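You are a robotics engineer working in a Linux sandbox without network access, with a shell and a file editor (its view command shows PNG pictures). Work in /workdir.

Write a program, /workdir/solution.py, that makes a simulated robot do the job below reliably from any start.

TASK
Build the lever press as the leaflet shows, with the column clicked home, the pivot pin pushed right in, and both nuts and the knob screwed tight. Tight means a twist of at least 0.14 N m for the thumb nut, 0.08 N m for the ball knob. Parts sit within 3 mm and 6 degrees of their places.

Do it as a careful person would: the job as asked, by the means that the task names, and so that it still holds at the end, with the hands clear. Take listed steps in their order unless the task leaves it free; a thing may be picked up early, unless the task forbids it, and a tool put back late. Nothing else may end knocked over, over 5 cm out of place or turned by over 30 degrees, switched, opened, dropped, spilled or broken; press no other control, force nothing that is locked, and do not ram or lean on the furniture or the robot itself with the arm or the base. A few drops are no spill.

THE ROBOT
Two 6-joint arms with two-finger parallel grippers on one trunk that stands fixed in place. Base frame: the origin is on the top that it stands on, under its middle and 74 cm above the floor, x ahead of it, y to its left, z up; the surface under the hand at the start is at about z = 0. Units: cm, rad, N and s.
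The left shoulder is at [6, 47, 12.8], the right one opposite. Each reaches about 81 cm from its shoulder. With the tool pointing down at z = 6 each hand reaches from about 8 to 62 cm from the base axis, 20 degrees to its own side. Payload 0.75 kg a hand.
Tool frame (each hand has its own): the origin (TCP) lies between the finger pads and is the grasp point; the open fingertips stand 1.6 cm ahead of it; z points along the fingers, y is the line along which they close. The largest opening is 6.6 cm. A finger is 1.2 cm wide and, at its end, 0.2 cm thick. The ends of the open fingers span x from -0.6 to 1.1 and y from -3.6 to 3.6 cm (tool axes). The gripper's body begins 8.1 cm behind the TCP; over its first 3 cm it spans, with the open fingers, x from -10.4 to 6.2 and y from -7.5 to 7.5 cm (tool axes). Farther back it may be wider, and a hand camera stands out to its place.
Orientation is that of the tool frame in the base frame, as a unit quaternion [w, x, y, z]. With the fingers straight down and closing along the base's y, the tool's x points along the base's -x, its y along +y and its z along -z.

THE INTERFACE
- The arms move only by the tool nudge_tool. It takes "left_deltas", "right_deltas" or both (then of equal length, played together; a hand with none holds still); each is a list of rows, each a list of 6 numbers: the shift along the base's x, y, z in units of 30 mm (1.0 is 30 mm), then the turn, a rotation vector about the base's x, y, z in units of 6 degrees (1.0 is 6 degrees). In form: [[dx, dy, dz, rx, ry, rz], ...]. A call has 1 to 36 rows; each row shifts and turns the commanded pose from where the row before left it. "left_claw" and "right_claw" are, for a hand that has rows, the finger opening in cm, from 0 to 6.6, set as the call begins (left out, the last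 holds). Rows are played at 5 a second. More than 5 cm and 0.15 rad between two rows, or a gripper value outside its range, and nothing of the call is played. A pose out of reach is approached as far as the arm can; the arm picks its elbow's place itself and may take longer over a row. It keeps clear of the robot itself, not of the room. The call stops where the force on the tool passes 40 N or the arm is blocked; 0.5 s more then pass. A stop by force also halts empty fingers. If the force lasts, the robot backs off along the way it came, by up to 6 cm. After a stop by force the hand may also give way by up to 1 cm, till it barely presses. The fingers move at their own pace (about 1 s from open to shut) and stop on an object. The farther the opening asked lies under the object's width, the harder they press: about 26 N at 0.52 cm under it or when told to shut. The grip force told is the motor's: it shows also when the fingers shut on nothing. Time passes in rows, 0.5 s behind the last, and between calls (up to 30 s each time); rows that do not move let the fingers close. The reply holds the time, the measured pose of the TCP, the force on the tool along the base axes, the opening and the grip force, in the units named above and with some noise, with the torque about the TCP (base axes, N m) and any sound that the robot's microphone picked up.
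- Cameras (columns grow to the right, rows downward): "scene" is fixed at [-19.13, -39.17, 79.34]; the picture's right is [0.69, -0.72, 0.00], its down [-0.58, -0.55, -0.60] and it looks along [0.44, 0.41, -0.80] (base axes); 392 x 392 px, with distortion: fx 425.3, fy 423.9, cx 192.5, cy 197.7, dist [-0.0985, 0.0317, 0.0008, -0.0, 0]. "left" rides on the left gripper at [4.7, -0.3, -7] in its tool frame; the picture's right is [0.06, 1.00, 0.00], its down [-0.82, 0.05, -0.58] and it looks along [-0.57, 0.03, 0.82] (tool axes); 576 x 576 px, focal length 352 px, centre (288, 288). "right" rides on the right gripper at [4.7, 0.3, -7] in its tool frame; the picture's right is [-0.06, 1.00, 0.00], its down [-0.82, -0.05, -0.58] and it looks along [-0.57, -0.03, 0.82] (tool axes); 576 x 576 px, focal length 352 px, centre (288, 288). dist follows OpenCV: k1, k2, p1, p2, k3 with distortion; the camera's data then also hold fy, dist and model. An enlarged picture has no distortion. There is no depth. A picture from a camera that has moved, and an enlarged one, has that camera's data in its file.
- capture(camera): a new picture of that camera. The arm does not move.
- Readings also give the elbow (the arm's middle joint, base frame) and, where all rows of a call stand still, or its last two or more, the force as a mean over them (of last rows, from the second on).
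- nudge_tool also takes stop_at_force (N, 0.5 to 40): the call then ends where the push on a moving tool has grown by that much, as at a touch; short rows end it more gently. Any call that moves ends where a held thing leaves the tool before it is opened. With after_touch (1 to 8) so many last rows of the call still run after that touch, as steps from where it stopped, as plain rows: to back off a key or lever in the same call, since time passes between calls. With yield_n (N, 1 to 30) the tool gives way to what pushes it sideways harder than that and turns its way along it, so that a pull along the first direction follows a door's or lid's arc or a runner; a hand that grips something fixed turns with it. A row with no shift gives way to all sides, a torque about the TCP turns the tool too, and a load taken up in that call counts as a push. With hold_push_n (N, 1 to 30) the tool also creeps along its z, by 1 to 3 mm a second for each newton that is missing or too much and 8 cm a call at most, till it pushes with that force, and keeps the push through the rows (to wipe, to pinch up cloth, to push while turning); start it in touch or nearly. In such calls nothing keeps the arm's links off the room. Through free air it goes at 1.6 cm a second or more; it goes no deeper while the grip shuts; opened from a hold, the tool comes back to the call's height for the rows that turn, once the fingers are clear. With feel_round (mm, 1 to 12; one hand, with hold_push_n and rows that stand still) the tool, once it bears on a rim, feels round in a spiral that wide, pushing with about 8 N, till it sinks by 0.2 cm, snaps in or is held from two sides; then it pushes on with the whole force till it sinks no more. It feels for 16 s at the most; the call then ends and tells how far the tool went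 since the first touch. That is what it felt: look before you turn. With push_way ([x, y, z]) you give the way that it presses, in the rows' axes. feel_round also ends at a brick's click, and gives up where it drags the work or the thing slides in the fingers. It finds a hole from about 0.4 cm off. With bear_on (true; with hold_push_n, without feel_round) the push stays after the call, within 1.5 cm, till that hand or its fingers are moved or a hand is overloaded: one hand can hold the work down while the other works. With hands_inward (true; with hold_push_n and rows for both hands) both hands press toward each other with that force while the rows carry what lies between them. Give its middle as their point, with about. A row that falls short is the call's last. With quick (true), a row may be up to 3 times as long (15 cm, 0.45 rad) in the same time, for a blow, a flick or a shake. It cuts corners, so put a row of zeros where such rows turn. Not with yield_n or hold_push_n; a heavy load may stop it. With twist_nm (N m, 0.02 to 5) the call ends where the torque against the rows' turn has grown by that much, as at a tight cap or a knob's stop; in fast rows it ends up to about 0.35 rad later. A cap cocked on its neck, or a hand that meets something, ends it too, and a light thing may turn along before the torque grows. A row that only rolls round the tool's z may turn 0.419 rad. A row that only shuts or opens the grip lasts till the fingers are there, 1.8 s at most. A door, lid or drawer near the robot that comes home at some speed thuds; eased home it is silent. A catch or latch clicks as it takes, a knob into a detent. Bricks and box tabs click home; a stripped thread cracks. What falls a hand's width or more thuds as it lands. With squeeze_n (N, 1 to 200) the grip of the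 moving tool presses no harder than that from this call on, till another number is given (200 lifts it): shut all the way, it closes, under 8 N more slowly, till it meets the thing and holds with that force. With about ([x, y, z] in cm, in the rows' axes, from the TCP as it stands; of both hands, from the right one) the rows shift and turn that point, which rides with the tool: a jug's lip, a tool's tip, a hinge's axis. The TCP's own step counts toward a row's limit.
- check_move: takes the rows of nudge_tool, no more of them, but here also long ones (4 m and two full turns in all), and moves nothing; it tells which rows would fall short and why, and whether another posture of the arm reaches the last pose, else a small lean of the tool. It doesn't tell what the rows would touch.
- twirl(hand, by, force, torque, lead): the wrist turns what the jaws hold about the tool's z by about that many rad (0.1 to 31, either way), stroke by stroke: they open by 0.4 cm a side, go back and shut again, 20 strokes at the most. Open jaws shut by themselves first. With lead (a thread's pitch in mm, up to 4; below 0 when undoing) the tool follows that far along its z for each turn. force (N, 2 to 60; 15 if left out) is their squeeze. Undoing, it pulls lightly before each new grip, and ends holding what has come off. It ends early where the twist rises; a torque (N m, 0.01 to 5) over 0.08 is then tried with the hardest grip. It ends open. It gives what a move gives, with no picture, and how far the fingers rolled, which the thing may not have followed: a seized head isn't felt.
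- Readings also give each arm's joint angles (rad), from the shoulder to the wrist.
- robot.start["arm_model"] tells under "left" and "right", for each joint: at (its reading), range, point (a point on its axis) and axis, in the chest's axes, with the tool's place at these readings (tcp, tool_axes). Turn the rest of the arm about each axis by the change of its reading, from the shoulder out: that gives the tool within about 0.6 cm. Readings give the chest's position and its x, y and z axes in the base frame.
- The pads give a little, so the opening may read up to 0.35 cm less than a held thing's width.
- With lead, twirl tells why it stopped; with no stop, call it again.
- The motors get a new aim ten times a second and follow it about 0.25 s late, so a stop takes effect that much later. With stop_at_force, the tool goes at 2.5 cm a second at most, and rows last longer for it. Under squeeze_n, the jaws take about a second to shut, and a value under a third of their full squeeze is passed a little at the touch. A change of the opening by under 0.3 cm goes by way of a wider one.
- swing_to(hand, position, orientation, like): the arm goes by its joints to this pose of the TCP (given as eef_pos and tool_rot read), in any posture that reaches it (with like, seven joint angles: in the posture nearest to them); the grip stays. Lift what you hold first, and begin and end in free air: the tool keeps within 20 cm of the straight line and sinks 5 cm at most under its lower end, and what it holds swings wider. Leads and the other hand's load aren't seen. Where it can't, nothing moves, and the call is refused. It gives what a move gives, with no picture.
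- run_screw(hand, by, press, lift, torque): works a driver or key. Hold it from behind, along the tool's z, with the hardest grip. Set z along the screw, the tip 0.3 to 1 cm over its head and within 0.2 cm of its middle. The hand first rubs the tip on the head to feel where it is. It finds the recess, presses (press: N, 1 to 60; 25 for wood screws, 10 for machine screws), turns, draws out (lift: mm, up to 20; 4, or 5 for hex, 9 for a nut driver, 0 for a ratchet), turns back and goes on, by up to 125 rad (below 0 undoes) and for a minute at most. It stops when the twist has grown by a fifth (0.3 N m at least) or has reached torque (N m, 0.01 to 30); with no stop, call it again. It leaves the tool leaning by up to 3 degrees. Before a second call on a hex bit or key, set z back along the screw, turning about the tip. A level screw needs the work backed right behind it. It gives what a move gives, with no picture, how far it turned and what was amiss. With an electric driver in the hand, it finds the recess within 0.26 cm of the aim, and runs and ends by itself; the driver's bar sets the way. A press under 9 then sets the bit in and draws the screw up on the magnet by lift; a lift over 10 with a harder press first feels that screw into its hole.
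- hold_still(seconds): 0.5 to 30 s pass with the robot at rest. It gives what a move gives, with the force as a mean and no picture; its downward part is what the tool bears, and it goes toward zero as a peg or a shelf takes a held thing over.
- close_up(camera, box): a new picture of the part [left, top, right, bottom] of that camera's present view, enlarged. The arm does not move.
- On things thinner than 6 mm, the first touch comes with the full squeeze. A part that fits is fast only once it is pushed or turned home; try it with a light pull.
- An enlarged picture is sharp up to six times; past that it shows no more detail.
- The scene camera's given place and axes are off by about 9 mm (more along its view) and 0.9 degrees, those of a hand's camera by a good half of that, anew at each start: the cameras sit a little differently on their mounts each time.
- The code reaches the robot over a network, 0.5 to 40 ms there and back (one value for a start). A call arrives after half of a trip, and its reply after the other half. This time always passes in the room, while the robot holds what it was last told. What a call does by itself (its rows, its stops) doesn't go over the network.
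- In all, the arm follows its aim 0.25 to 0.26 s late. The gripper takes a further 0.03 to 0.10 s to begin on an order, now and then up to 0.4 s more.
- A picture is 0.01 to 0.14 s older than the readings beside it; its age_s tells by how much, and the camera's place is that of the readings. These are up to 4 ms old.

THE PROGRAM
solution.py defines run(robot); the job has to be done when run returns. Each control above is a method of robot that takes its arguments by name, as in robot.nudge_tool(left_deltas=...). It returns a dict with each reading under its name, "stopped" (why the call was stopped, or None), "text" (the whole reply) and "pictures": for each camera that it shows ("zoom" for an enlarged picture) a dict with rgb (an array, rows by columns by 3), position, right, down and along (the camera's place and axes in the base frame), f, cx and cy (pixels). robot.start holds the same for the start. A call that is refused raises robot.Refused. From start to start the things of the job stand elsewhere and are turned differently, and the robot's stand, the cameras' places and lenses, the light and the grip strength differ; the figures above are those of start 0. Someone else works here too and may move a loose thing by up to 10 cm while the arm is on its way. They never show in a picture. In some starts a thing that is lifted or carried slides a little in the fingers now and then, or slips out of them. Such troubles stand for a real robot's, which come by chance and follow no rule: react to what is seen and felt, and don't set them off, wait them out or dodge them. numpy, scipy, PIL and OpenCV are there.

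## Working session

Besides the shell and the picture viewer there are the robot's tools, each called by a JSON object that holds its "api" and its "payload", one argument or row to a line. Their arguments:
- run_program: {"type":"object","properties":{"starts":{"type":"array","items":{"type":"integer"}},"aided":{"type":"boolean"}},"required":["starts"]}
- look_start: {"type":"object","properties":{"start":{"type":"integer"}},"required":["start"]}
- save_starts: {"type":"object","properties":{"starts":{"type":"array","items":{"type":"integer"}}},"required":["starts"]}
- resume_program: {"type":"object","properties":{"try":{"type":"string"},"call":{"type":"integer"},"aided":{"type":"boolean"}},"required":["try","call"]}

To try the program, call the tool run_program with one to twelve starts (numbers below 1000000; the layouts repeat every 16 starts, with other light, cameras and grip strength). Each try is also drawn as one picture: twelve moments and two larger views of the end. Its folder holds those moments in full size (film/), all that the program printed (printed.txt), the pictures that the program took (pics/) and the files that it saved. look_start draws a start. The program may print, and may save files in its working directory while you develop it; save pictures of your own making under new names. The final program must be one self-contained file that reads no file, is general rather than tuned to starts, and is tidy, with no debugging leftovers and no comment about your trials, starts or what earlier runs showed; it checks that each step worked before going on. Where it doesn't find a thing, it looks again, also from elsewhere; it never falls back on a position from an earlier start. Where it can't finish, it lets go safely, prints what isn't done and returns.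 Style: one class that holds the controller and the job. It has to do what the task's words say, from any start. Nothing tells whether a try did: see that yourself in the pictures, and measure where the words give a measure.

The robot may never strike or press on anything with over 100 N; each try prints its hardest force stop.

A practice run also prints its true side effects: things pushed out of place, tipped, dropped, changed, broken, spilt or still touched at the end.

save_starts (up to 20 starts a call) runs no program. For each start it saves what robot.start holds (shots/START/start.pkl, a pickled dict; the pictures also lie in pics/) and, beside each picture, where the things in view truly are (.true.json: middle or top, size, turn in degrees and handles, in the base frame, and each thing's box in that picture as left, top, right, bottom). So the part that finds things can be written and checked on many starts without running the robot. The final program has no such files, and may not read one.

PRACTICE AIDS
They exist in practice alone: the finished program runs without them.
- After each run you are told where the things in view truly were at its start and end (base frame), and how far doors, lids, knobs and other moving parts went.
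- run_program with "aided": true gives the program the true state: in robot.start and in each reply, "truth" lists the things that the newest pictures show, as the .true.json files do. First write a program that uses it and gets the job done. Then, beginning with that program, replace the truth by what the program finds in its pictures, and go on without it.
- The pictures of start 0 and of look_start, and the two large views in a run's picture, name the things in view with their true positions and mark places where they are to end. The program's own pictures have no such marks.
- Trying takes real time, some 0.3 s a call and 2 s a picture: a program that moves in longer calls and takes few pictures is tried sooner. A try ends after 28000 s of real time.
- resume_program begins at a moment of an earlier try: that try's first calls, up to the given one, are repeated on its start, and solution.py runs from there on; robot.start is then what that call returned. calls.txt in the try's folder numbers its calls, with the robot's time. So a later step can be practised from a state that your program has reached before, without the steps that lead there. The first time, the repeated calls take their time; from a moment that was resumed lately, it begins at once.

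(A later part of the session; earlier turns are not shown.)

```bash
cd /workdir && wc -l src/*.py && cat build.py
```

```text
  184 src/a_geom.py
   99 src/b_kit.py
  237 src/c_vision.py
  154 src/d_arm.py
  199 src/e_control.py
  360 src/f_sight.py
  226 src/g_plan.py
  219 src/h_steps.py
 1678 total
import glob,sys
src=''.join(open(f).read() for f in sorted(glob.glob('/workdir/src/*.py')))
if len(sys.argv)>1:
    src="import os\nos.environ['OMP_NUM_THREADS']=os.environ['OPENBLAS_NUM_THREADS']='1'\n"+src+'\n\n'+open('/workdir/dev/tr.py').read()+open('/workdir/dev/common.py').read()+'\nARGS='+repr(sys.argv[2:])+'\n'+open(f'/workdir/dev/{sys.argv[1]}.py').read()
open('/workdir/solution.py','w').write(src)
```

```bash
cd /workdir && cat src/a_geom.py src/b_kit.py
```

```text
from functools import lru_cache
from types import SimpleNamespace

import cv2
import numpy as np
from scipy.spatial import ConvexHull
from scipy.spatial.transform import Rotation

# A plain record that equals only itself.
Bag = type("Bag", (SimpleNamespace,), {"__eq__": object.__eq__, "__hash__": object.__hash__})

# ---------------------------------------------------------------- frames (cm, rad)

PI = np.pi
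DEG = PI / 180
X, Y, Z = np.eye(3)
norm = np.linalg.norm


def rot(vector):
    return cv2.Rodrigues(np.asarray(vector, float))[0]


def rotvec(matrix):
    return Rotation.from_matrix(matrix[..., :3, :3]).as_rotvec()


def frame(position=(0, 0, 0), axes=np.eye(3)):
    pose = np.eye(4)
    pose[:3, :3], pose[:3, 3] = axes, position
    return pose


def turn(vector):
    return frame(axes=rot(vector))


def inv(pose):
    return frame(-pose[:3, 3] @ pose[:3, :3], pose[:3, :3].T)


def carry(pose, points):
    return np.asarray(points, float) @ pose[:3, :3].T + pose[:3, 3]


def step(twist):
    return frame(twist[:3], rot(twist[3:]))


def twist_of(pose):
    return np.concatenate([pose[..., :3, 3], rotvec(pose)], -1)


def adjoint(pose):
    """Takes a twist in the pose's own frame to the frame that the pose is given in."""
    axes = pose[:3, :3]
    return np.block([[axes, np.cross(np.eye(3), pose[:3, 3]) @ axes], [np.zeros((3, 3)), axes]])


def unit(vectors):
    return vectors / np.maximum(norm(vectors, axis=-1, keepdims=True), 1e-12)


def wrap(angle, period=2 * PI):
    return (angle + period / 2) % period - period / 2


def heading(pose):
    return np.arctan2(pose[1, 0], pose[0, 0])


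def swing(start, end):
    """The shortest rotation that takes one direction to another, as a vector."""
    axis = np.cross(start, end)
    return unit(axis) * np.arctan2(norm(axis), start @ end)


# ---------------------------------------------------------------- solid models

def square(x, y, *levels):
    """Corners of stacked rectangles, each given as (z, half length, half width)."""
    return np.array([(x + i * a, y + j * b, z) for z, a, b in levels for i in (-1, 1) for j in (-1, 1)])


def lathe(x, y, *levels, sides=28):
    """Corners of stacked circles, each given as (z, radius)."""
    angles = np.arange(sides) * 2 * PI / sides
    return np.array([(x + r * np.cos(a), y + r * np.sin(a), z) for z, r in levels for a in angles])


def crosswise(x, z, *levels):
    """A lathed solid along y."""
    return lathe(x, z, *levels)[:, [0, 2, 1]]


def slab(outline, half):
    """An outline in x and z, given a thickness along y."""
    return np.array([(x, y, z) for x, z in outline for y in (-half, half)])


def block(x, y, a, b, low, high, radius=0.0):
    """A box with rounded edges."""
    core = square(x, y, (low + radius, a - radius, b - radius), (high - radius, a - radius, b - radius))
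    arc = np.array([(np.cos(t), np.sin(t), 0) for t in np.radians([0, 20, 45, 70, 90])])
    rounds = np.vstack([np.roll(arc, k, 1) for k in range(3)]) * radius
    return np.unique(np.vstack([c + rounds * np.sign(c - core.mean(0)) for c in core]).round(6), axis=0)


def make_shape(solids, holes=(), spacing=0.15, ball=None, berth=0.0):
    """A union of convex solids less convex holes, with sample points along all of its edges."""
    planes, rows = [], []
    for index, corners in enumerate([*solids, *holes]):
        hull = ConvexHull(corners)
        planes.append(hull.equations[np.unique(hull.equations.round(4) + 0.0, axis=0, return_index=True)[1]])
        side = 1 if index < len(solids) else -1
        for face, others in enumerate(hull.neighbors):
            for k, other in enumerate(others):
                one, two = hull.equations[[face, other], :3]
                if other < face or one @ two > 0.9999:
                    continue
                a, b = corners[np.delete(hull.simplices[face], k)]
                length = norm(b - a)
                middle = unit(one + two)
                crease = 1.0 if one @ two < 0.88 else 0.3 * (length > 0.5 and np.sort(abs(middle))[1] > 0.7 and one @ two < 0.95)
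                if not crease and length < 0.15:
                    continue
                count = max(1, round(length / spacing))
                for t in (np.arange(count) + 0.5) / count:
                    rows.append([*a + (b - a) * t, *(b - a) / length, *one, *two, *middle * side,
                                 crease, length / count, index])
    rows = np.array(rows)
    corners = np.vstack(solids)
    shape = Bag(solids=list(solids), planes=np.vstack(planes), starts=np.cumsum([0] + [len(p) for p in planes[:-1]]),
                ball=ball, berth=berth, corners=corners[ConvexHull(corners).vertices], low=corners.min(0), high=corners.max(0))
    shape.middle, shape.radius = (shape.low + shape.high) / 2, norm(shape.high - shape.low) / 2
    across = np.cross(rows[:, 3:6], rows[:, 12:15])
    filled = sum(inside(shape, rows[:, :3] + 0.012 * (np.cos(a) * rows[:, 12:15] + np.sin(a) * across)).astype(int)
                 for a in (np.arange(24) + 0.37) * PI / 12)
    real = (filled > 0) & (filled < 23) & ((abs(filled - 12) > 1) | (rows[:, 15] < 1))
    shape.edges = rows[real & ((rows[:, 15] == 1) | (rows[:, 17] < len(solids)))]
    skin = np.vstack([corners, rows[rows[:, 17] < len(solids), :3]])
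    shape.skin = skin[np.unique((skin / (4 * spacing)).round() + 0.0, axis=0, return_index=True)[1]]
    scatter = np.random.default_rng(0).uniform(shape.low, shape.high, (400, 3))
    shape.core = scatter[inside(shape, scatter)][:80]
    return shape


def depths(shape, points):
    """How far the points lie outside each solid and hole (below zero within it)."""
    return np.maximum.reduceat(points @ shape.planes[:, :3].T + shape.planes[:, 3], shape.starts, axis=1)


def inside(shape, points):
    within, count = depths(shape, points) < 0, len(shape.solids)
    return within[:, :count].any(1) & ~within[:, count:].any(1)


def hides(shape, points, eye):
    """Whether the shape lies between each point and the eye (all in the shape's frame)."""
    span = norm(eye - points, axis=1)[:, None]
    rate = (eye - points) / span @ shape.planes[:, :3].T
    rate[abs(rate) < 1e-9] = 1e-9
    cut = -(points @ shape.planes[:, :3].T + shape.planes[:, 3]) / rate
    enter = np.maximum(np.maximum.reduceat(np.where(rate < 0, cut, -1e9), shape.starts, axis=1), 0.04)
    leave = np.minimum(np.minimum.reduceat(np.where(rate > 0, cut, 1e9), shape.starts, axis=1), span)
    count = len(shape.solids)
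    probe = np.hstack([enter[:, :count], leave[:, count:]])[:, :, None] + 0.01
    within = (probe > enter[:, None]) & (probe < leave[:, None])
    return (within[..., :count].any(2) & ~within[..., count:].any(2)).any(1)


def gaps(bodies, obstacles, far=4.0):
    """The free distance from the bodies to each obstacle; both are lists of shapes with their poses."""
    middles = np.array([carry(pose, shape.middle) for shape, pose in obstacles])
    radii, berths = np.array([(shape.radius, shape.berth) for shape, _ in obstacles]).T
    result = far + berths
    for shape, pose in bodies:
        for k in np.flatnonzero(norm(middles - carry(pose, shape.middle), axis=1) < radii + shape.radius + result):
            other, between = obstacles[k][0], inv(obstacles[k][1]) @ pose
            middle = carry(between, shape.middle)
            if norm(middle - np.clip(middle, other.low, other.high)) < shape.radius + result[k]:
                result[k] = min(result[k], depths(other, carry(between, shape.skin))[:, :len(other.solids)].min(),
                                depths(shape, carry(inv(between), other.skin))[:, :len(shape.solids)].min())
    return result - berths


# ---------------------------------------------------------------- the kit

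def bore(x, y, radius, low, high, chamfer):
    """A round hole with a chamfered mouth."""
    return [lathe(x, y, (low, radius), (high - chamfer, radius)),
            lathe(x, y, (high - chamfer, radius), (high, radius + chamfer))]


def pocket(x, a, b, low, high, chamfer):
    """A rectangular hole with a chamfered mouth."""
    return [square(x, 0, (low, a, b), (high - chamfer, a, b)),
            square(x, 0, (high - chamfer, a, b), (high, a + chamfer, b + chamfer))]


def pin_hole(x, z, half):
    """A hole along y, chamfered at both ends."""
    return [crosswise(x, z, (0.1 - half, 0.415), (half - 0.1, 0.415)),
            *(crosswise(x, z, (s * (half - 0.1), 0.415), (s * half, 0.515)) for s in (-1, 1))]


SHAPES = {
    "base": make_shape(
        [block(0, 0, 9.5, 4.8, 0, 1.4, 0.3), block(-6, 0, 2.2, 2.2, 1.25, 3.8, 0.13), block(6.45, 0, 0.8, 3.6, 1.3, 2.75, 0.1),
         *(lathe(0.5, y, (1.2, 0.29), (3.6, 0.29), (3.7, 0.2)) for y in (-3.2, 3.2))],
        pocket(-6, 1.22, 1.22, 1.4, 3.8, 0.16) + pocket(6.45, 0.27, 2.83, 1.4, 2.75, 0.13), 0.25),
    "plate": make_shape([block(0, 0, 2, 4.4, 0, 1)],
                        pocket(0, 1.13, 1.83, 0, 1, 0.1) + bore(0, -3.2, 0.34, 0, 1, 0.1) + bore(0, 3.2, 0.34, 0, 1, 0.1)),
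    "nut": make_shape([lathe(0, 0, (0.4, 1.1), (1.3, 1.1), (1.4, 1.06)), lathe(0, 0, (0, 0.7), (0.4, 0.7))],
                      bore(0, 0, 0.34, 0, 1.4, 0.08)),
    "nest": make_shape([square(0, 0, (0, 1.04, 1.74), (0.06, 1.1, 1.8), (2.33, 1.1, 1.8))],
                       pocket(0, 0.34, 1.35, 1.2, 2.33, 0.06)),
    "guard": make_shape([square(0, 0, (0, 0.24, 2.8), (5.6, 0.24, 2.8), (6, 0.24, 2.4))]),
    "column": make_shape([square(0, 0, (0, 1.15, 1.15), (0.05, 1.2, 1.2), (9, 1.2, 1.2)),
                          square(0, 0, (9, 0.8, 0.8), (11.08, 0.8, 0.8), (11.23, 0.66, 0.66))]),
    "head": make_shape(
        [block(3.25, 0, 5.05, 1.7, 0, 2.4, 0.08), block(2.7, 0, 1.1, 0.635, 2.4, 6.8),
         *(block(2.7, y, 1.1, 0.3825, 2.3, 8.8, 0.1) for y in (-1.0175, 1.0175))],
        [block(0, 0, 0.825, 0.825, 0, 2.4)] + bore(6.5, 0, 0.925, 0, 2.4, 0.12) + pin_hole(2.7, 7.6, 1.4), 0.2),
    "bush": make_shape([lathe(0, 0, (0, 0.83), (0.07, 0.9), (2.4, 0.9)), lathe(0, 0, (2.4, 1.3), (3.2, 1.3)),
                        lathe(0, 0, (3.2, 0.645), (3.7, 0.645))], bore(0, 0, 0.54, 0, 3.7, 0.08)),
    "spring": make_shape([lathe(0, 0, (0.21, 0.98), (1.99, 0.98))], [lathe(0, 0, (0.21, 0.745), (1.99, 0.745))]),
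    "ram": make_shape([lathe(0, 0, (0, 0.4), (0.1, 0.5), (8.6, 0.5)), lathe(0, 0, (8.6, 1.1), (9.6, 1.1))]),
    "lever": make_shape(
        [slab([(-2.2, 0), (-1.23, 0), (-1.13, 0.1), (-1.13, 2), (-2.2, 2)], 0.6), block(0, 0, 1.13, 0.6, 0.4, 2),
         slab([(1.13, 0.1), (1.23, 0), (5.3, 0), (10.8, 1.1), (10.8, 2), (1.13, 2)], 0.6),
         lathe(9.95, 0, (2, 0.39), (3.1, 0.39), (3.2, 0.3))], pin_hole(0, 1.2, 0.6)),
    "pin": make_shape([lathe(0, 0, (-1.8, 1), (0, 1), sides=6)[:, [0, 2, 1]],
                       crosswise(0, 0, (0, 0.4), (2.88, 0.4), (3.1, 0.25))]),
    "knob": make_shape([lathe(0, 0, *((1.22 + 1.5 * np.sin(a), 1.5 * np.cos(a)) for a in np.linspace(-0.95, 1.45, 9)), sides=16)],
                       ball=(1.22 * Z, 1.47)),
    "holder": make_shape([block(-2.6, 0, 2.2, 3.6, 0, 3), block(2.2, 0, 2.6, 3.6, 0, 1.58)],
                         [lathe(-2.6, 0, (0.4, 0.65), (3, 0.65)), block(2.6, 0, 0.4, 2.97, 0.4, 1.58)], 0.25),
    "leaflet": make_shape([slab([(-9.65, 0.2), (4.5, 26.5), (4.8, 26.35), (-9.35, 0.05)], 21)], spacing=0.5, berth=1.5),
}
SHAPES["spring"].corners = lathe(0, 0, (0, 1), (2.2, 1))  # It rests on its wire ends, beyond the rims that show.


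def grip(point, across, width, tilt=0, most=40, lifts=True):
    """Where the pads meet a part, the line along which they close (None for any), the tool's best and
    greatest tilt in degrees, and whether the part can be lifted so or only slid along."""
    return Bag(point=np.array(point, float), across=across, width=width, tilt=tilt, most=most, lifts=lifts)


def kind(colour, turns, grips=(), host=None, places=(), depth=0.0, way=-Z, camera=None, rests=(-Z,)):
    """A part: its turns of symmetry (0 if round), its places on its host, how deep and which way it goes in,
    the side of the host from which that is best watched, and the directions in which it can lie on the table."""
    return Bag(colour=colour, turns=turns, grips=grips, host=host, places=[frame(p) for p in places],
               depth=depth, way=way, camera=camera, rests=rests)


KINDS = {
    "base": kind("green", 1, [grip((-6, 0, 2.3), X, 4.4, lifts=False)]),
    "plate": kind("dark", 2, [grip((0, y, 0.8), X, 4, lifts=y == 0) for y in (0, 3, -3)], "base", [(0.5, 0, 1.4)], 2.3),
    "nut": kind("steel", 0, [grip((0, 0, 0.9), None, 2.2)], "plate", [(0, -3.2, 1), (0, 3.2, 1)], 1.3),
    "nest": kind("yellow", 2, [grip((0, 0, 1.95), X, 2.2), grip((0, 0, 1.95), Y, 3.6)], "plate", [(0, 0, 0)], 1.0),
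    "guard": kind("yellow", 2, [grip((0, 0, 5), X, 0.5)], "base", [(6.45, 0, 1.4)], 1.4),
    "column": kind("steel", 4, [grip((0, 0, 10.2), X, 1.6)], "base", [(-6, 0, 1.4)], 2.4, camera=-X),
    "head": kind("green", 1, [grip((2.7, 0, 7.4), Y, 2.8)], "column", [(0, 0, 9)], 2.25, camera=-X),
    "bush": kind("yellow", 0, [grip((0, 0, 3.1), None, 2.6)], "head", [(6.5, 0, 0)], 2.4, camera=X),
    "spring": kind("blue", 0, [grip((0, 0, 1.4), None, 2)], "head", [(6.5, 0, 3.2)], 0.5, camera=X),
    "ram": kind("steel", 0, [grip((0, 0, 9.2), None, 2.2, -8, 0)], "head", [(6.5, 0, -3.2)], 8.6, camera=X),
    "lever": kind("red", 1, [grip((3.5, 0, 1.2), Y, 1.2)], "head", [(2.7, 0, 6.4)], 2.0, camera=-X),
    "pin": kind("steel", 1, [grip((0, -1.1, 0.05), X, 2, 15)], "head", [(2.7, -1.4, 7.6)], 3.1, way=Y, camera=-Y),
    "knob": kind("dark", 0, [grip((0, 0, 1.25), None, 2.9)], "lever", [(9.95, 0, 2)], 1.2, camera=X),
    "holder": kind("wood", 1),
    "leaflet": kind("steel", 1),
}
PLAINEST_FIRST = "base leaflet head lever holder ram guard spring nest bush knob plate column pin nut".split()
AHEAD = frame((0.55, 0, 0.2), rot(Y * 4 * DEG))
TWISTS = {"nut": 0.14, "knob": 0.08}
IN_HOLDER = {"ram": frame((-2.6, 0, 0.4)), "guard": frame((2.6, 0, 0.4))}


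def resting(shape, down, yaw, place):
    """The pose of a shape that lies on the table with its middle over that place."""
    axes = rot(Z * yaw) @ (rot(X * PI) if down[2] > 0.99 else rot(swing(down, -Z)))
    return frame([*(place[:2] - (axes @ shape.middle)[:2]), -(shape.corners @ axes[2]).min()], axes)
```

```bash
cd /workdir && cat src/c_vision.py src/d_arm.py
```

```text
# ---------------------------------------------------------------- fitting models to pictures

def lens_of(picture):
    return Bag(f=picture["f"], centre=np.array([picture["cx"], picture["cy"]]) - 0.5, size=np.array(np.shape(picture["rgb"])[1::-1]))


@lru_cache(maxsize=10)
def blurred(view, sigma):
    """The smoothed brightness and colour channels in which edges are sought."""
    logs = cv2.LUT(view.rgb, np.log(np.arange(20, 276, dtype=np.float32)))
    return cv2.GaussianBlur(cv2.transform(logs, np.array([[0.3, 0.5, 0.2], [0.8, -0.8, 0], [0.3, 0.3, -0.6]])), (0, 0), sigma)


def project(view, points):
    return view.centre + view.f * points[..., :2] / np.maximum(points[..., 2:], 0.1)


def rays(view, pixels):
    flat = (np.asarray(pixels, float) - view.centre) / view.f
    return np.concatenate([flat, np.ones_like(flat[..., :1])], -1)


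def sample(image, pixels):
    pixels = np.asarray(pixels, np.float32)
    return cv2.remap(image, pixels[..., 0], pixels[..., 1], cv2.INTER_LINEAR, borderMode=cv2.BORDER_REPLICATE)


def screened(points, screens):
    """Which points (camera frame) lie behind one of the screens, each a shape with its pose."""
    result = np.zeros(len(points), bool)
    ways = unit(points)
    for shape, pose in screens:
        middle = carry(pose, shape.middle)
        near = ~result & (norm(np.cross(ways, middle), axis=1) < shape.radius)
        if near.any():
            back = inv(pose)
            result[near] = hides(shape, carry(back, points[near]), back[:3, 3])
    return result


def outline(view, shape, pose, screens=(), most=500):
    """The model's edge points that show in the picture, with their directions and weights."""
    eye = inv(pose)[:3, 3]
    if shape.ball:
        middle, radius = shape.ball
        way, distance = unit(eye - middle), norm(eye - middle)
        ring = lathe(0, 0, (0, 1), sides=72) @ rot(swing(Z, way)).T
        points = middle + way * radius ** 2 / distance + ring * radius * np.sqrt(max(1 - (radius / distance) ** 2, 0.01))
        along, weight, rim = np.cross(way, ring), np.full(72, radius * PI / 36), np.ones(72, bool)
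        keep = points[:, 2] > 0
    else:
        edges = shape.edges
        rim = ((eye - edges[:, :3]) * edges[:, 6:9]).sum(1) * ((eye - edges[:, :3]) * edges[:, 9:12]).sum(1) < 0
        points, along, weight = edges[:, :3], edges[:, 3:6], np.where(rim, 1, edges[:, 15]) * edges[:, 16]
        keep = weight > 0
        screens = [(shape, pose), *screens]
    seen = carry(pose, points)
    pixels = project(view, seen)
    keep = np.flatnonzero(keep & (seen[:, 2] > 1) & ((pixels > 3) & (pixels < view.size - 4)).all(1))
    stride = len(keep) // (2 * most) + 1
    keep = keep[::stride]
    keep = keep[~screened(seen[keep], screens)]
    slant = norm(np.cross(unit(points[keep] - eye), along[keep]), axis=1)
    return Bag(points=points[keep], along=along[keep], weight=weight[keep] * slant * stride, rim=rim[keep])


def trace(view, line, pose):
    """Pixels and normals of an outline, and how a twist of the model moves it along the normals."""
    points, along = carry(pose, line.points), line.along @ pose[:3, :3].T
    flat = points[:, :2] / points[:, 2:]
    normals = unit(along[:, :2] - flat * along[:, 2:])[:, ::-1] * [1, -1]
    shift = np.column_stack([normals, -(normals * flat).sum(1)]) * view.f / points[:, 2:] @ pose[:3, :3]
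    return project(view, points), normals, np.hstack([shift, np.cross(line.points, shift)])


def saturate(contrast):
    return contrast ** 2 / (contrast ** 2 + 0.035 ** 2) * (0.7 + 0.3 * contrast / (contrast + 0.15))


def edge_candidates(view, pixels, normals, reach, sigma):
    """Offsets and strengths of the best edges along each normal."""
    offsets = np.arange(-reach - 2, reach + 3, dtype=float)
    lines = pixels[:, None] + offsets[:, None] * normals[:, None]
    beside = normals[:, None, ::-1] * [1, -1] * sigma * 1.5
    profile = sum(sample(blurred(view, sigma), lines + k * beside) for k in (-1, 0, 1)) / 3
    slope = norm(profile[:, 2:] - profile[:, :-2], axis=2) * 1.25 * np.hypot(sigma, 1)
    before, here, after = slope[:, :-2], slope[:, 1:-1], slope[:, 2:]
    peak = np.where((here > before) & (here >= after), here, 0)
    place = offsets[2:-2] + np.clip(0.5 * (after - before) / np.maximum(2 * here - before - after, 1e-9), -0.5, 0.5)
    best = np.argsort(-peak, axis=1)[:, :5]
    return np.take_along_axis(place, best, 1), saturate(np.take_along_axis(peak, best, 1))


def edge_maps(view, low, high, shrink):
    """Edge strength in eight directions over a window of the picture, one cell per `shrink` pixels."""
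    grid = np.stack(np.meshgrid(np.arange(low[0] - 1, high[0] + 1), np.arange(low[1] - 1, high[1] + 1)), -1) * shrink
    sigma = round(0.3 + 0.45 * shrink, 1)
    patch = sample(blurred(view, sigma), grid)
    gain = 1.25 * np.hypot(sigma, 1) / shrink
    dx, dy = (patch[1:-1, 2:] - patch[1:-1, :-2]) * gain, (patch[2:, 1:-1] - patch[:-2, 1:-1]) * gain
    xx, xy, yy = (dx * dx).sum(2), (dx * dy).sum(2), (dy * dy).sum(2)
    strength = saturate(np.sqrt(xx + yy))
    maps = []
    for angle in np.arange(8) * PI / 8:
        c, s = np.cos(angle), np.sin(angle)
        maps.append(strength * (((c * c * xx + 2 * c * s * xy + s * s * yy) / (xx + yy + 1e-9)) ** 4 - 0.15))
    return np.array(maps, np.float32)


def slide(view, shape, poses, reach, screens=(), count=3):
    """Slides each pose's outline over the picture by up to `reach` cm and returns the best matches."""
    distance = carry(poses[0], shape.middle)[2]
    scale = view.f / distance
    shrink = max(1, round(max(scale * reach / 24, scale * shape.radius / 70)))
    cells = int(scale * reach / shrink) + 1
    traces = []
    for pose in poses:
        line = outline(view, shape, pose, screens, 130)
        if len(line.points) > 8:
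            pixels, normals, _ = trace(view, line, pose)
            bins = np.round(np.arctan2(normals[:, 1], normals[:, 0]) * 8 / PI).astype(int) % 8
            traces.append((pose, np.round(pixels / shrink).astype(int), bins, line.weight / line.weight.sum()))
    if not traces:
        return []
    every = np.vstack([t[1] for t in traces])
    low = every.min(0) - cells
    maps = edge_maps(view, low, every.max(0) + cells + 1, shrink)
    windows = np.lib.stride_tricks.sliding_window_view(maps, (2 * cells + 1,) * 2, (1, 2))
    found = []
    for pose, pixels, bins, weight in traces:
        corner = pixels - cells - low
        score = np.tensordot(weight.astype(np.float32), windows[bins, corner[:, 1], corner[:, 0]], 1)
        peaks = np.argwhere(score == cv2.dilate(score, np.ones((5, 5))))
        middle = carry(pose, shape.middle)
        for row, column in peaks[np.argsort(-score[tuple(peaks.T)])[:count]]:
            offset = np.array([column - cells, row - cells, 0]) * shrink * middle[2] / view.f
            found.append((score[row, column], frame(offset) @ pose))
    return [pose for _, pose in sorted(found, key=lambda f: -f[0])[:count]]


def snap(view, shape, pose, spread, screens=(), reach=0.3, anchor=None):
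    """Pulls a model onto the edges within `reach` cm; `spread` (sigmas or a covariance) ties it to `anchor`."""
    anchor = pose if anchor is None else anchor
    spread = np.asarray(spread, float)
    tie = np.linalg.inv(spread) if spread.ndim == 2 else np.diag(spread ** -2)
    scale = view.f / max(carry(pose, shape.middle)[2], 3)
    fine = np.hypot(0.6, 0.012 * scale)
    widths = np.geomspace(max(reach * scale / 2, 1.5 * fine), fine, 9)
    for stage in (widths[:3], widths[3:6], widths[6:]):
        line = outline(view, shape, pose, screens)
        if len(line.points) < 8:
            return Bag(pose=pose, information=np.zeros((6, 6)), score=0.0, length=0.0)
        pixels, normals, jacobian = trace(view, line, pose)
        places, strengths = edge_candidates(view, pixels, normals, int(2.5 * stage[0]) + 2, 1.6 if scale > 70 else 0.8)
        base, change = twist_of(inv(anchor) @ pose), np.zeros(6)
        for width in np.repeat(stage, 3):
            odds = strengths * np.exp(-0.5 * ((places - (jacobian @ change)[:, None]) / width) ** 2)
            share = odds * strengths / (odds.sum(1, keepdims=True) + 0.1) * line.weight[:, None] * 2 / (width * fine)
            information = jacobian.T * share.sum(1) @ jacobian
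            change = np.linalg.solve(information + tie, jacobian.T @ (share * places).sum(1) - tie @ base)
        pose = pose @ step(change)
    miss = places - (jacobian @ change)[:, None]
    odds = strengths * np.exp(-0.5 * (miss / (1.5 * fine)) ** 2)
    return Bag(pose=pose, information=information, score=odds.max(1) @ line.weight / line.weight.sum(),
               length=line.weight.sum(), checked=False)


def tempered(fit):
    """A fit's information, allowing for small faults of the model."""
    eye = inv(fit.pose)[:3, 3]
    faults = np.diag([0.02] * 3 + [0.006] * 3) ** 2
    faults[:3, :3] += np.outer(eye, eye) * 0.008 ** 2
    return np.linalg.solve(np.eye(6) + fit.information @ faults, fit.information)


def level_spread(pose, shift, spin):
    """The covariance of a thing that may slide and spin on the level."""
    up = np.outer(pose[2, :3], pose[2, :3])
    return np.block([[(np.eye(3) - up) * shift ** 2 + up * 0.01 ** 2, 0 * up], [0 * up, np.eye(3) * 0.002 ** 2 + up * spin ** 2]])


def along_ray(pose, point, eye, height):
    """Shifts a pose along the line of sight until one of its points is at that height."""
    way = carry(pose, point) - eye
    return frame(way * ((height - eye[2]) / min(way[2], -0.1) - 1)) @ pose


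def grounded(shape, pose, down, eye):
    """The nearest pose that rests on the table and looks the same from the eye."""
    axes = rot(swing(pose[:3, :3] @ down, -Z)) @ pose[:3, :3]
    level = frame(carry(pose, shape.middle) - axes @ shape.middle, axes)
    return along_ray(level, shape.middle, eye, ((shape.corners - shape.middle) @ down).max())


def half_turned(shape, pose):
    middle = carry(pose, shape.middle)
    return frame(middle, rot(Z * PI)) @ frame(-middle) @ pose


def silhouettes(view, bodies):
    """A mask of the bodies, which are given in the camera's frame."""
    mask = np.zeros(view.size[::-1], np.uint8)
    for shape, pose in bodies:
        for solid in shape.solids:
            points = carry(pose, solid)
            front, behind = points[points[:, 2] > 1], points[points[:, 2] <= 1]
            if len(front):
                cuts = [front + (point - front) * (front[:, 2:] - 1) / (front[:, 2:] - point[2]) for point in behind]
                cv2.fillConvexPoly(mask, cv2.convexHull(project(view, np.vstack([front, *cuts])).astype(np.int32)), 1)
    return mask


def coloured(values, colour):
    """Which channel values, taken relative to the table's, have that colour."""
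    depth, hue = norm(values[..., 1:], axis=-1), np.arctan2(values[..., 2], values[..., 1]) / DEG % 360
    if colour == "steel":
        return depth < 0.15
    if colour == "dark":
        return (depth < 0.17) & (values[..., 0] < -0.3)
    low, high, least = {"red": (5, 36, 0.2), "wood": (46, 64, 0.18), "yellow": (62, 88, 0.22),
                        "green": (155, 200, 0.1), "blue": (225, 262, 0.17)}[colour]
    return (hue > low) & (hue < high) & (depth > least)


def blobs(view, table, colour, free):
    """Middles and areas (pixels) of the patches of that colour within a mask; grey things show by their edges."""
    values = blurred(view, 0.8) - table
    mask = coloured(values, colour) & free
    if colour in ("steel", "dark"):
        sharp = abs(values[..., 0] - cv2.GaussianBlur(values[..., 0], (0, 0), 2.0))
        edgy = ((cv2.GaussianBlur(sharp, (0, 0), 1.0) > 0.016) & free).astype(np.uint8)
        mask &= cv2.morphologyEx(edgy, cv2.MORPH_CLOSE, np.ones((21, 21))) > 0
    mask = cv2.morphologyEx(mask.astype(np.uint8), cv2.MORPH_CLOSE, np.ones((5, 5)))
    _, _, stats, middles = cv2.connectedComponentsWithStats(mask)
    return middles[1:], stats[1:, cv2.CC_STAT_AREA]


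# ---------------------------------------------------------------- the robot's body and kinematics

UPPER, FORE, HAND, CRANK = np.hypot(30, 5.95), 30.0, 19.99, np.arctan2(5.95, 30)
LOWEST = np.array([-2.9, -1.6, 0.62, -2.8, 0.3, -2.95])
HIGHEST = np.array([2.9, 1.15, 2.9, 2.8, 2.12, 2.95])
MIDDLE = np.array([0.9, 0.1, 1.5, 0, 1.5, 0])
PACE = np.array([0.06, 0.05, 0.07, 0.09, 0.09, 0.11])
ARM_SPREAD = np.array([0.008, 0.008, 0.008, 0.04, 0.04, 0.04, *[0.006] * 6, 0.4, 0.25, 0.3, 0.005, 0.005])
MOUNT_SPREAD = np.array([0.3, 0.3, 0.75, 0.006, 0.006, 0.006])
SLACK = np.array([0.06, 0.06, 0.06, 0.003, 0.003, 0.003])
HOLD_SPREAD = np.array([0.1, 0.03, 0.1, 0.012, 0.03, 0.012])
FOLLOW_SPREAD = np.array([0.06, 0.06, 0.06, 0.005, 0.005, 0.008])
STIFFNESS = np.array([120, 130, 550, 60, 150, 30]) * 145
PAD = np.array([0.3, 0, 1.0])

FINGERS = [make_shape([np.array([(x, s * y, z) for z, xs, ys in [(1.6, (-0.1, 0.89), (0, 0.18)), (-5, (-2.45, 2.26), (0.644, 2.91))]
                                 for x in xs for y in ys])], spacing=0.2) for s in (-1, 1)]
CARRIAGE = make_shape([block(0.2, 0, 3.2, 1.6, -8.2, -5)], spacing=0.4)
PALM = make_shape([block(0, 0, 2.5, 7.6, -10.5, -8.1), block(4.5, 0, 1.9, 2.2, -12, -6.6),
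                   block(-6.8, 0, 5, 3.2, -15, -9.5), block(0, 0, 4, 4, -24, -10)], spacing=0.4)
LINK = make_shape([block(0, 0, 4.5, 4.5, -3, 32)], spacing=0.8)
FOOT = make_shape([lathe(0, 0, (0, 11), (1, 11), sides=8) @ rot(Z * PI / 8), lathe(0, 0, (0, 7.6), (17, 7.6), sides=12),
                   block(-10.5, 0, 9, 4, 0, 5.2)], spacing=0.6)
POST = make_shape([lathe(0, 0, (0, 5.6), (4.2, 5.6), (8, 4), (11.5, 3), sides=12),
                   np.vstack([lathe(0, 0, (11, 2.3), sides=8), lathe(-20, 0, (55, 2.5), sides=8)])], spacing=0.5)
TABLE = make_shape([block(27.5, 0, 44.5, 60, -10, 0)], spacing=10)
WORKTOP = Bag(solids=[square(30, 0, (0, 40, 60))])


def links(arm, joints):
    """Frames of the upper arm, the forearm and the tool, and the joints' axes."""
    waist = rot(Z * arm.side * joints[0])
    upper = frame(arm.shoulder, waist @ rot(Y * (joints[1] + CRANK)))
    fore = frame(carry(upper, Z * UPPER), waist @ rot(Y * (joints[1] + joints[2])))
    rolled = fore[:3, :3] @ rot(Z * arm.side * joints[3])
    hand = rolled @ rot(Y * joints[4]) @ rot(Z * arm.side * joints[5])
    tool = frame(carry(fore, Z * FORE) + hand[:, 2] * HAND, hand)
    axes = [arm.side * Z, waist[:, 1], waist[:, 1], arm.side * rolled[:, 2], rolled[:, 1], arm.side * hand[:, 2]]
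    return upper, fore, tool, np.array(axes)


def forward(arm, joints):
    return links(arm, joints)[2]


def jacobian(arm, joints):
    """The tool's twist, in its own axes, for a turn of each joint."""
    _, fore, tool, axes = links(arm, joints)
    pivots = np.array([arm.shoulder] * 2 + [fore[:3, 3]] + [carry(fore, Z * FORE)] * 3)
    return np.hstack([np.cross(axes, tool[:3, 3] - pivots) @ tool[:3, :3], axes @ tool[:3, :3]]).T


def backward(arm, tool):
    """Joint angles for a tool pose, with the elbow up."""
    wrist = carry(tool, -Z * HAND) - arm.shoulder
    bend = np.arccos(np.clip((wrist @ wrist - UPPER ** 2 - FORE ** 2) / (2 * UPPER * FORE), -1, 1))
    waist = np.arctan2(wrist[1], wrist[0])
    lean = np.arctan2(norm(wrist[:2]), wrist[2]) - np.arctan2(FORE * np.sin(bend), UPPER + FORE * np.cos(bend))
    hand = (rot(Z * waist) @ rot(Y * (lean + bend))).T @ tool[:3, :3]
    return np.array([arm.side * waist, lean - CRANK, bend + CRANK, arm.side * np.arctan2(hand[1, 2], hand[0, 2]),
                     np.arccos(np.clip(hand[2, 2], -1, 1)), arm.side * np.arctan2(hand[2, 1], -hand[2, 0])])


def stand(arm):
    """How the arm's foot is truly shifted and tilted. The errors are joint offsets, joint gains, shift and tilt."""
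    return frame(arm.shoulder + arm.errors[12:15], rot([*arm.errors[15:17], 0])) @ frame(-arm.shoulder)


def true_joints(arm, joints):
    return joints + arm.errors[:6] + arm.errors[6:12] * (joints - MIDDLE)


def tool_at(arm, joints):
    """Where the tool truly is at these joint readings."""
    return stand(arm) @ forward(arm, true_joints(arm, joints))


def joints_for(arm, tool):
    """The joint readings that truly bring the tool to this pose."""
    return (backward(arm, inv(stand(arm)) @ tool) - arm.errors[:6] + arm.errors[6:12] * MIDDLE) / (1 + arm.errors[6:12])


def eye_jacobian(arm, joints):
    """The camera's twist, in its own axes, for a change of each error of the arm and of the mount."""
    turning = adjoint(inv(arm.mount)) @ jacobian(arm, true_joints(arm, joints))
    footing = adjoint(inv(tool_at(arm, joints) @ arm.mount) @ frame(arm.shoulder))[:, :5]
    return np.hstack([turning, turning * (joints - MIDDLE), footing, np.eye(6)])


def in_range(joints):
    return bool(np.all((joints > LOWEST) & (joints < HIGHEST)))


def strain(joints):
    """How near the joints come to their limits, in one posture or several."""
    return np.exp(-np.minimum(joints - LOWEST, HIGHEST - joints).reshape(-1, 6).min(0) / 0.15).sum()


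def finger_bodies(tool, opening):
    return [(finger, tool @ frame(Y * side * opening / 2)) for finger, side in zip(FINGERS, (-1, 1))]


def hand_bodies(tool, opening):
    return [*finger_bodies(tool, opening), (PALM, tool),
            *((CARRIAGE, tool @ frame(Y * side * (opening / 2 + 1.6))) for side in (-1, 1))]


def arm_bodies(arm, joints):
    tool = tool_at(arm, joints)
    load = [(arm.load.shape, tool @ arm.hold)] if arm.load else []
    return [*hand_bodies(tool, arm.opening), (LINK, links(arm, joints)[1]), *load]


def polar_pose(arm, bearing, reach, height, lean=0, roll=0, bank=0):
    """A tool pose given round the shoulder; the angles are in degrees and the bearing grows toward the other arm."""
    outward = turn(Z * arm.side * bearing * DEG)
    attitude = turn(X * bank * DEG) @ turn(Y * (180 - lean) * DEG) @ turn(Z * arm.side * roll * DEG)
    return frame(arm.shoulder * [1, 1, 0]) @ outward @ frame([reach, 0, height]) @ attitude


def drawn_in(arm, tool, height, reach):
    """Joint angles for the tool raised to that height and drawn within that reach, or nearer if it must be."""
    outward = (tool[:3, 3] - arm.shoulder) * [1, 1, 0]
    for radius in np.arange(min(reach, norm(outward)), 0, -1.0):
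        joints = joints_for(arm, frame(unit(outward) * radius - outward + Z * max(height - tool[2, 3], 0)) @ tool)
        if joints[2] > LOWEST[2]:
            break
    return np.clip(joints, LOWEST, HIGHEST)


def joint_line(start, end, pace=1.0):
    count = int(np.max(abs(end - start) / PACE) / pace) + 1
    return list(np.linspace(start, end, count + 1)[1:])


def straight_line(arm, start, end, stride=1.2):
    """Joint angles along a straight move of the tool, about `stride` cm apart."""
    change = twist_of(inv(start) @ end)
    count = int(max(norm(change[:3]), 15 * norm(change[3:])) / stride) + 1
    return [joints_for(arm, start @ step(change * (k + 1) / count)) for k in range(count)]


def row_between(start, end):
    return np.array([*(end[:3, 3] - start[:3, 3]) / 3, *rotvec(end @ inv(start)) / (6 * DEG)])


def servo_lead(joints, sense):
    """How far each motor's aim must lie from its joint, against weight and friction, when moving in that sense."""
    reach = UPPER * np.sin(joints[1] + CRANK) + FORE * np.sin(joints[1] + joints[2])
    weight = np.array([0, -0.63 * (reach - 8.5), -7, 0, 0, 0])
    friction = np.array([2, 4 + 0.28 * reach, 2, 2.5, 3, 1.5])
    return (weight + friction * sense) / 1000
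```

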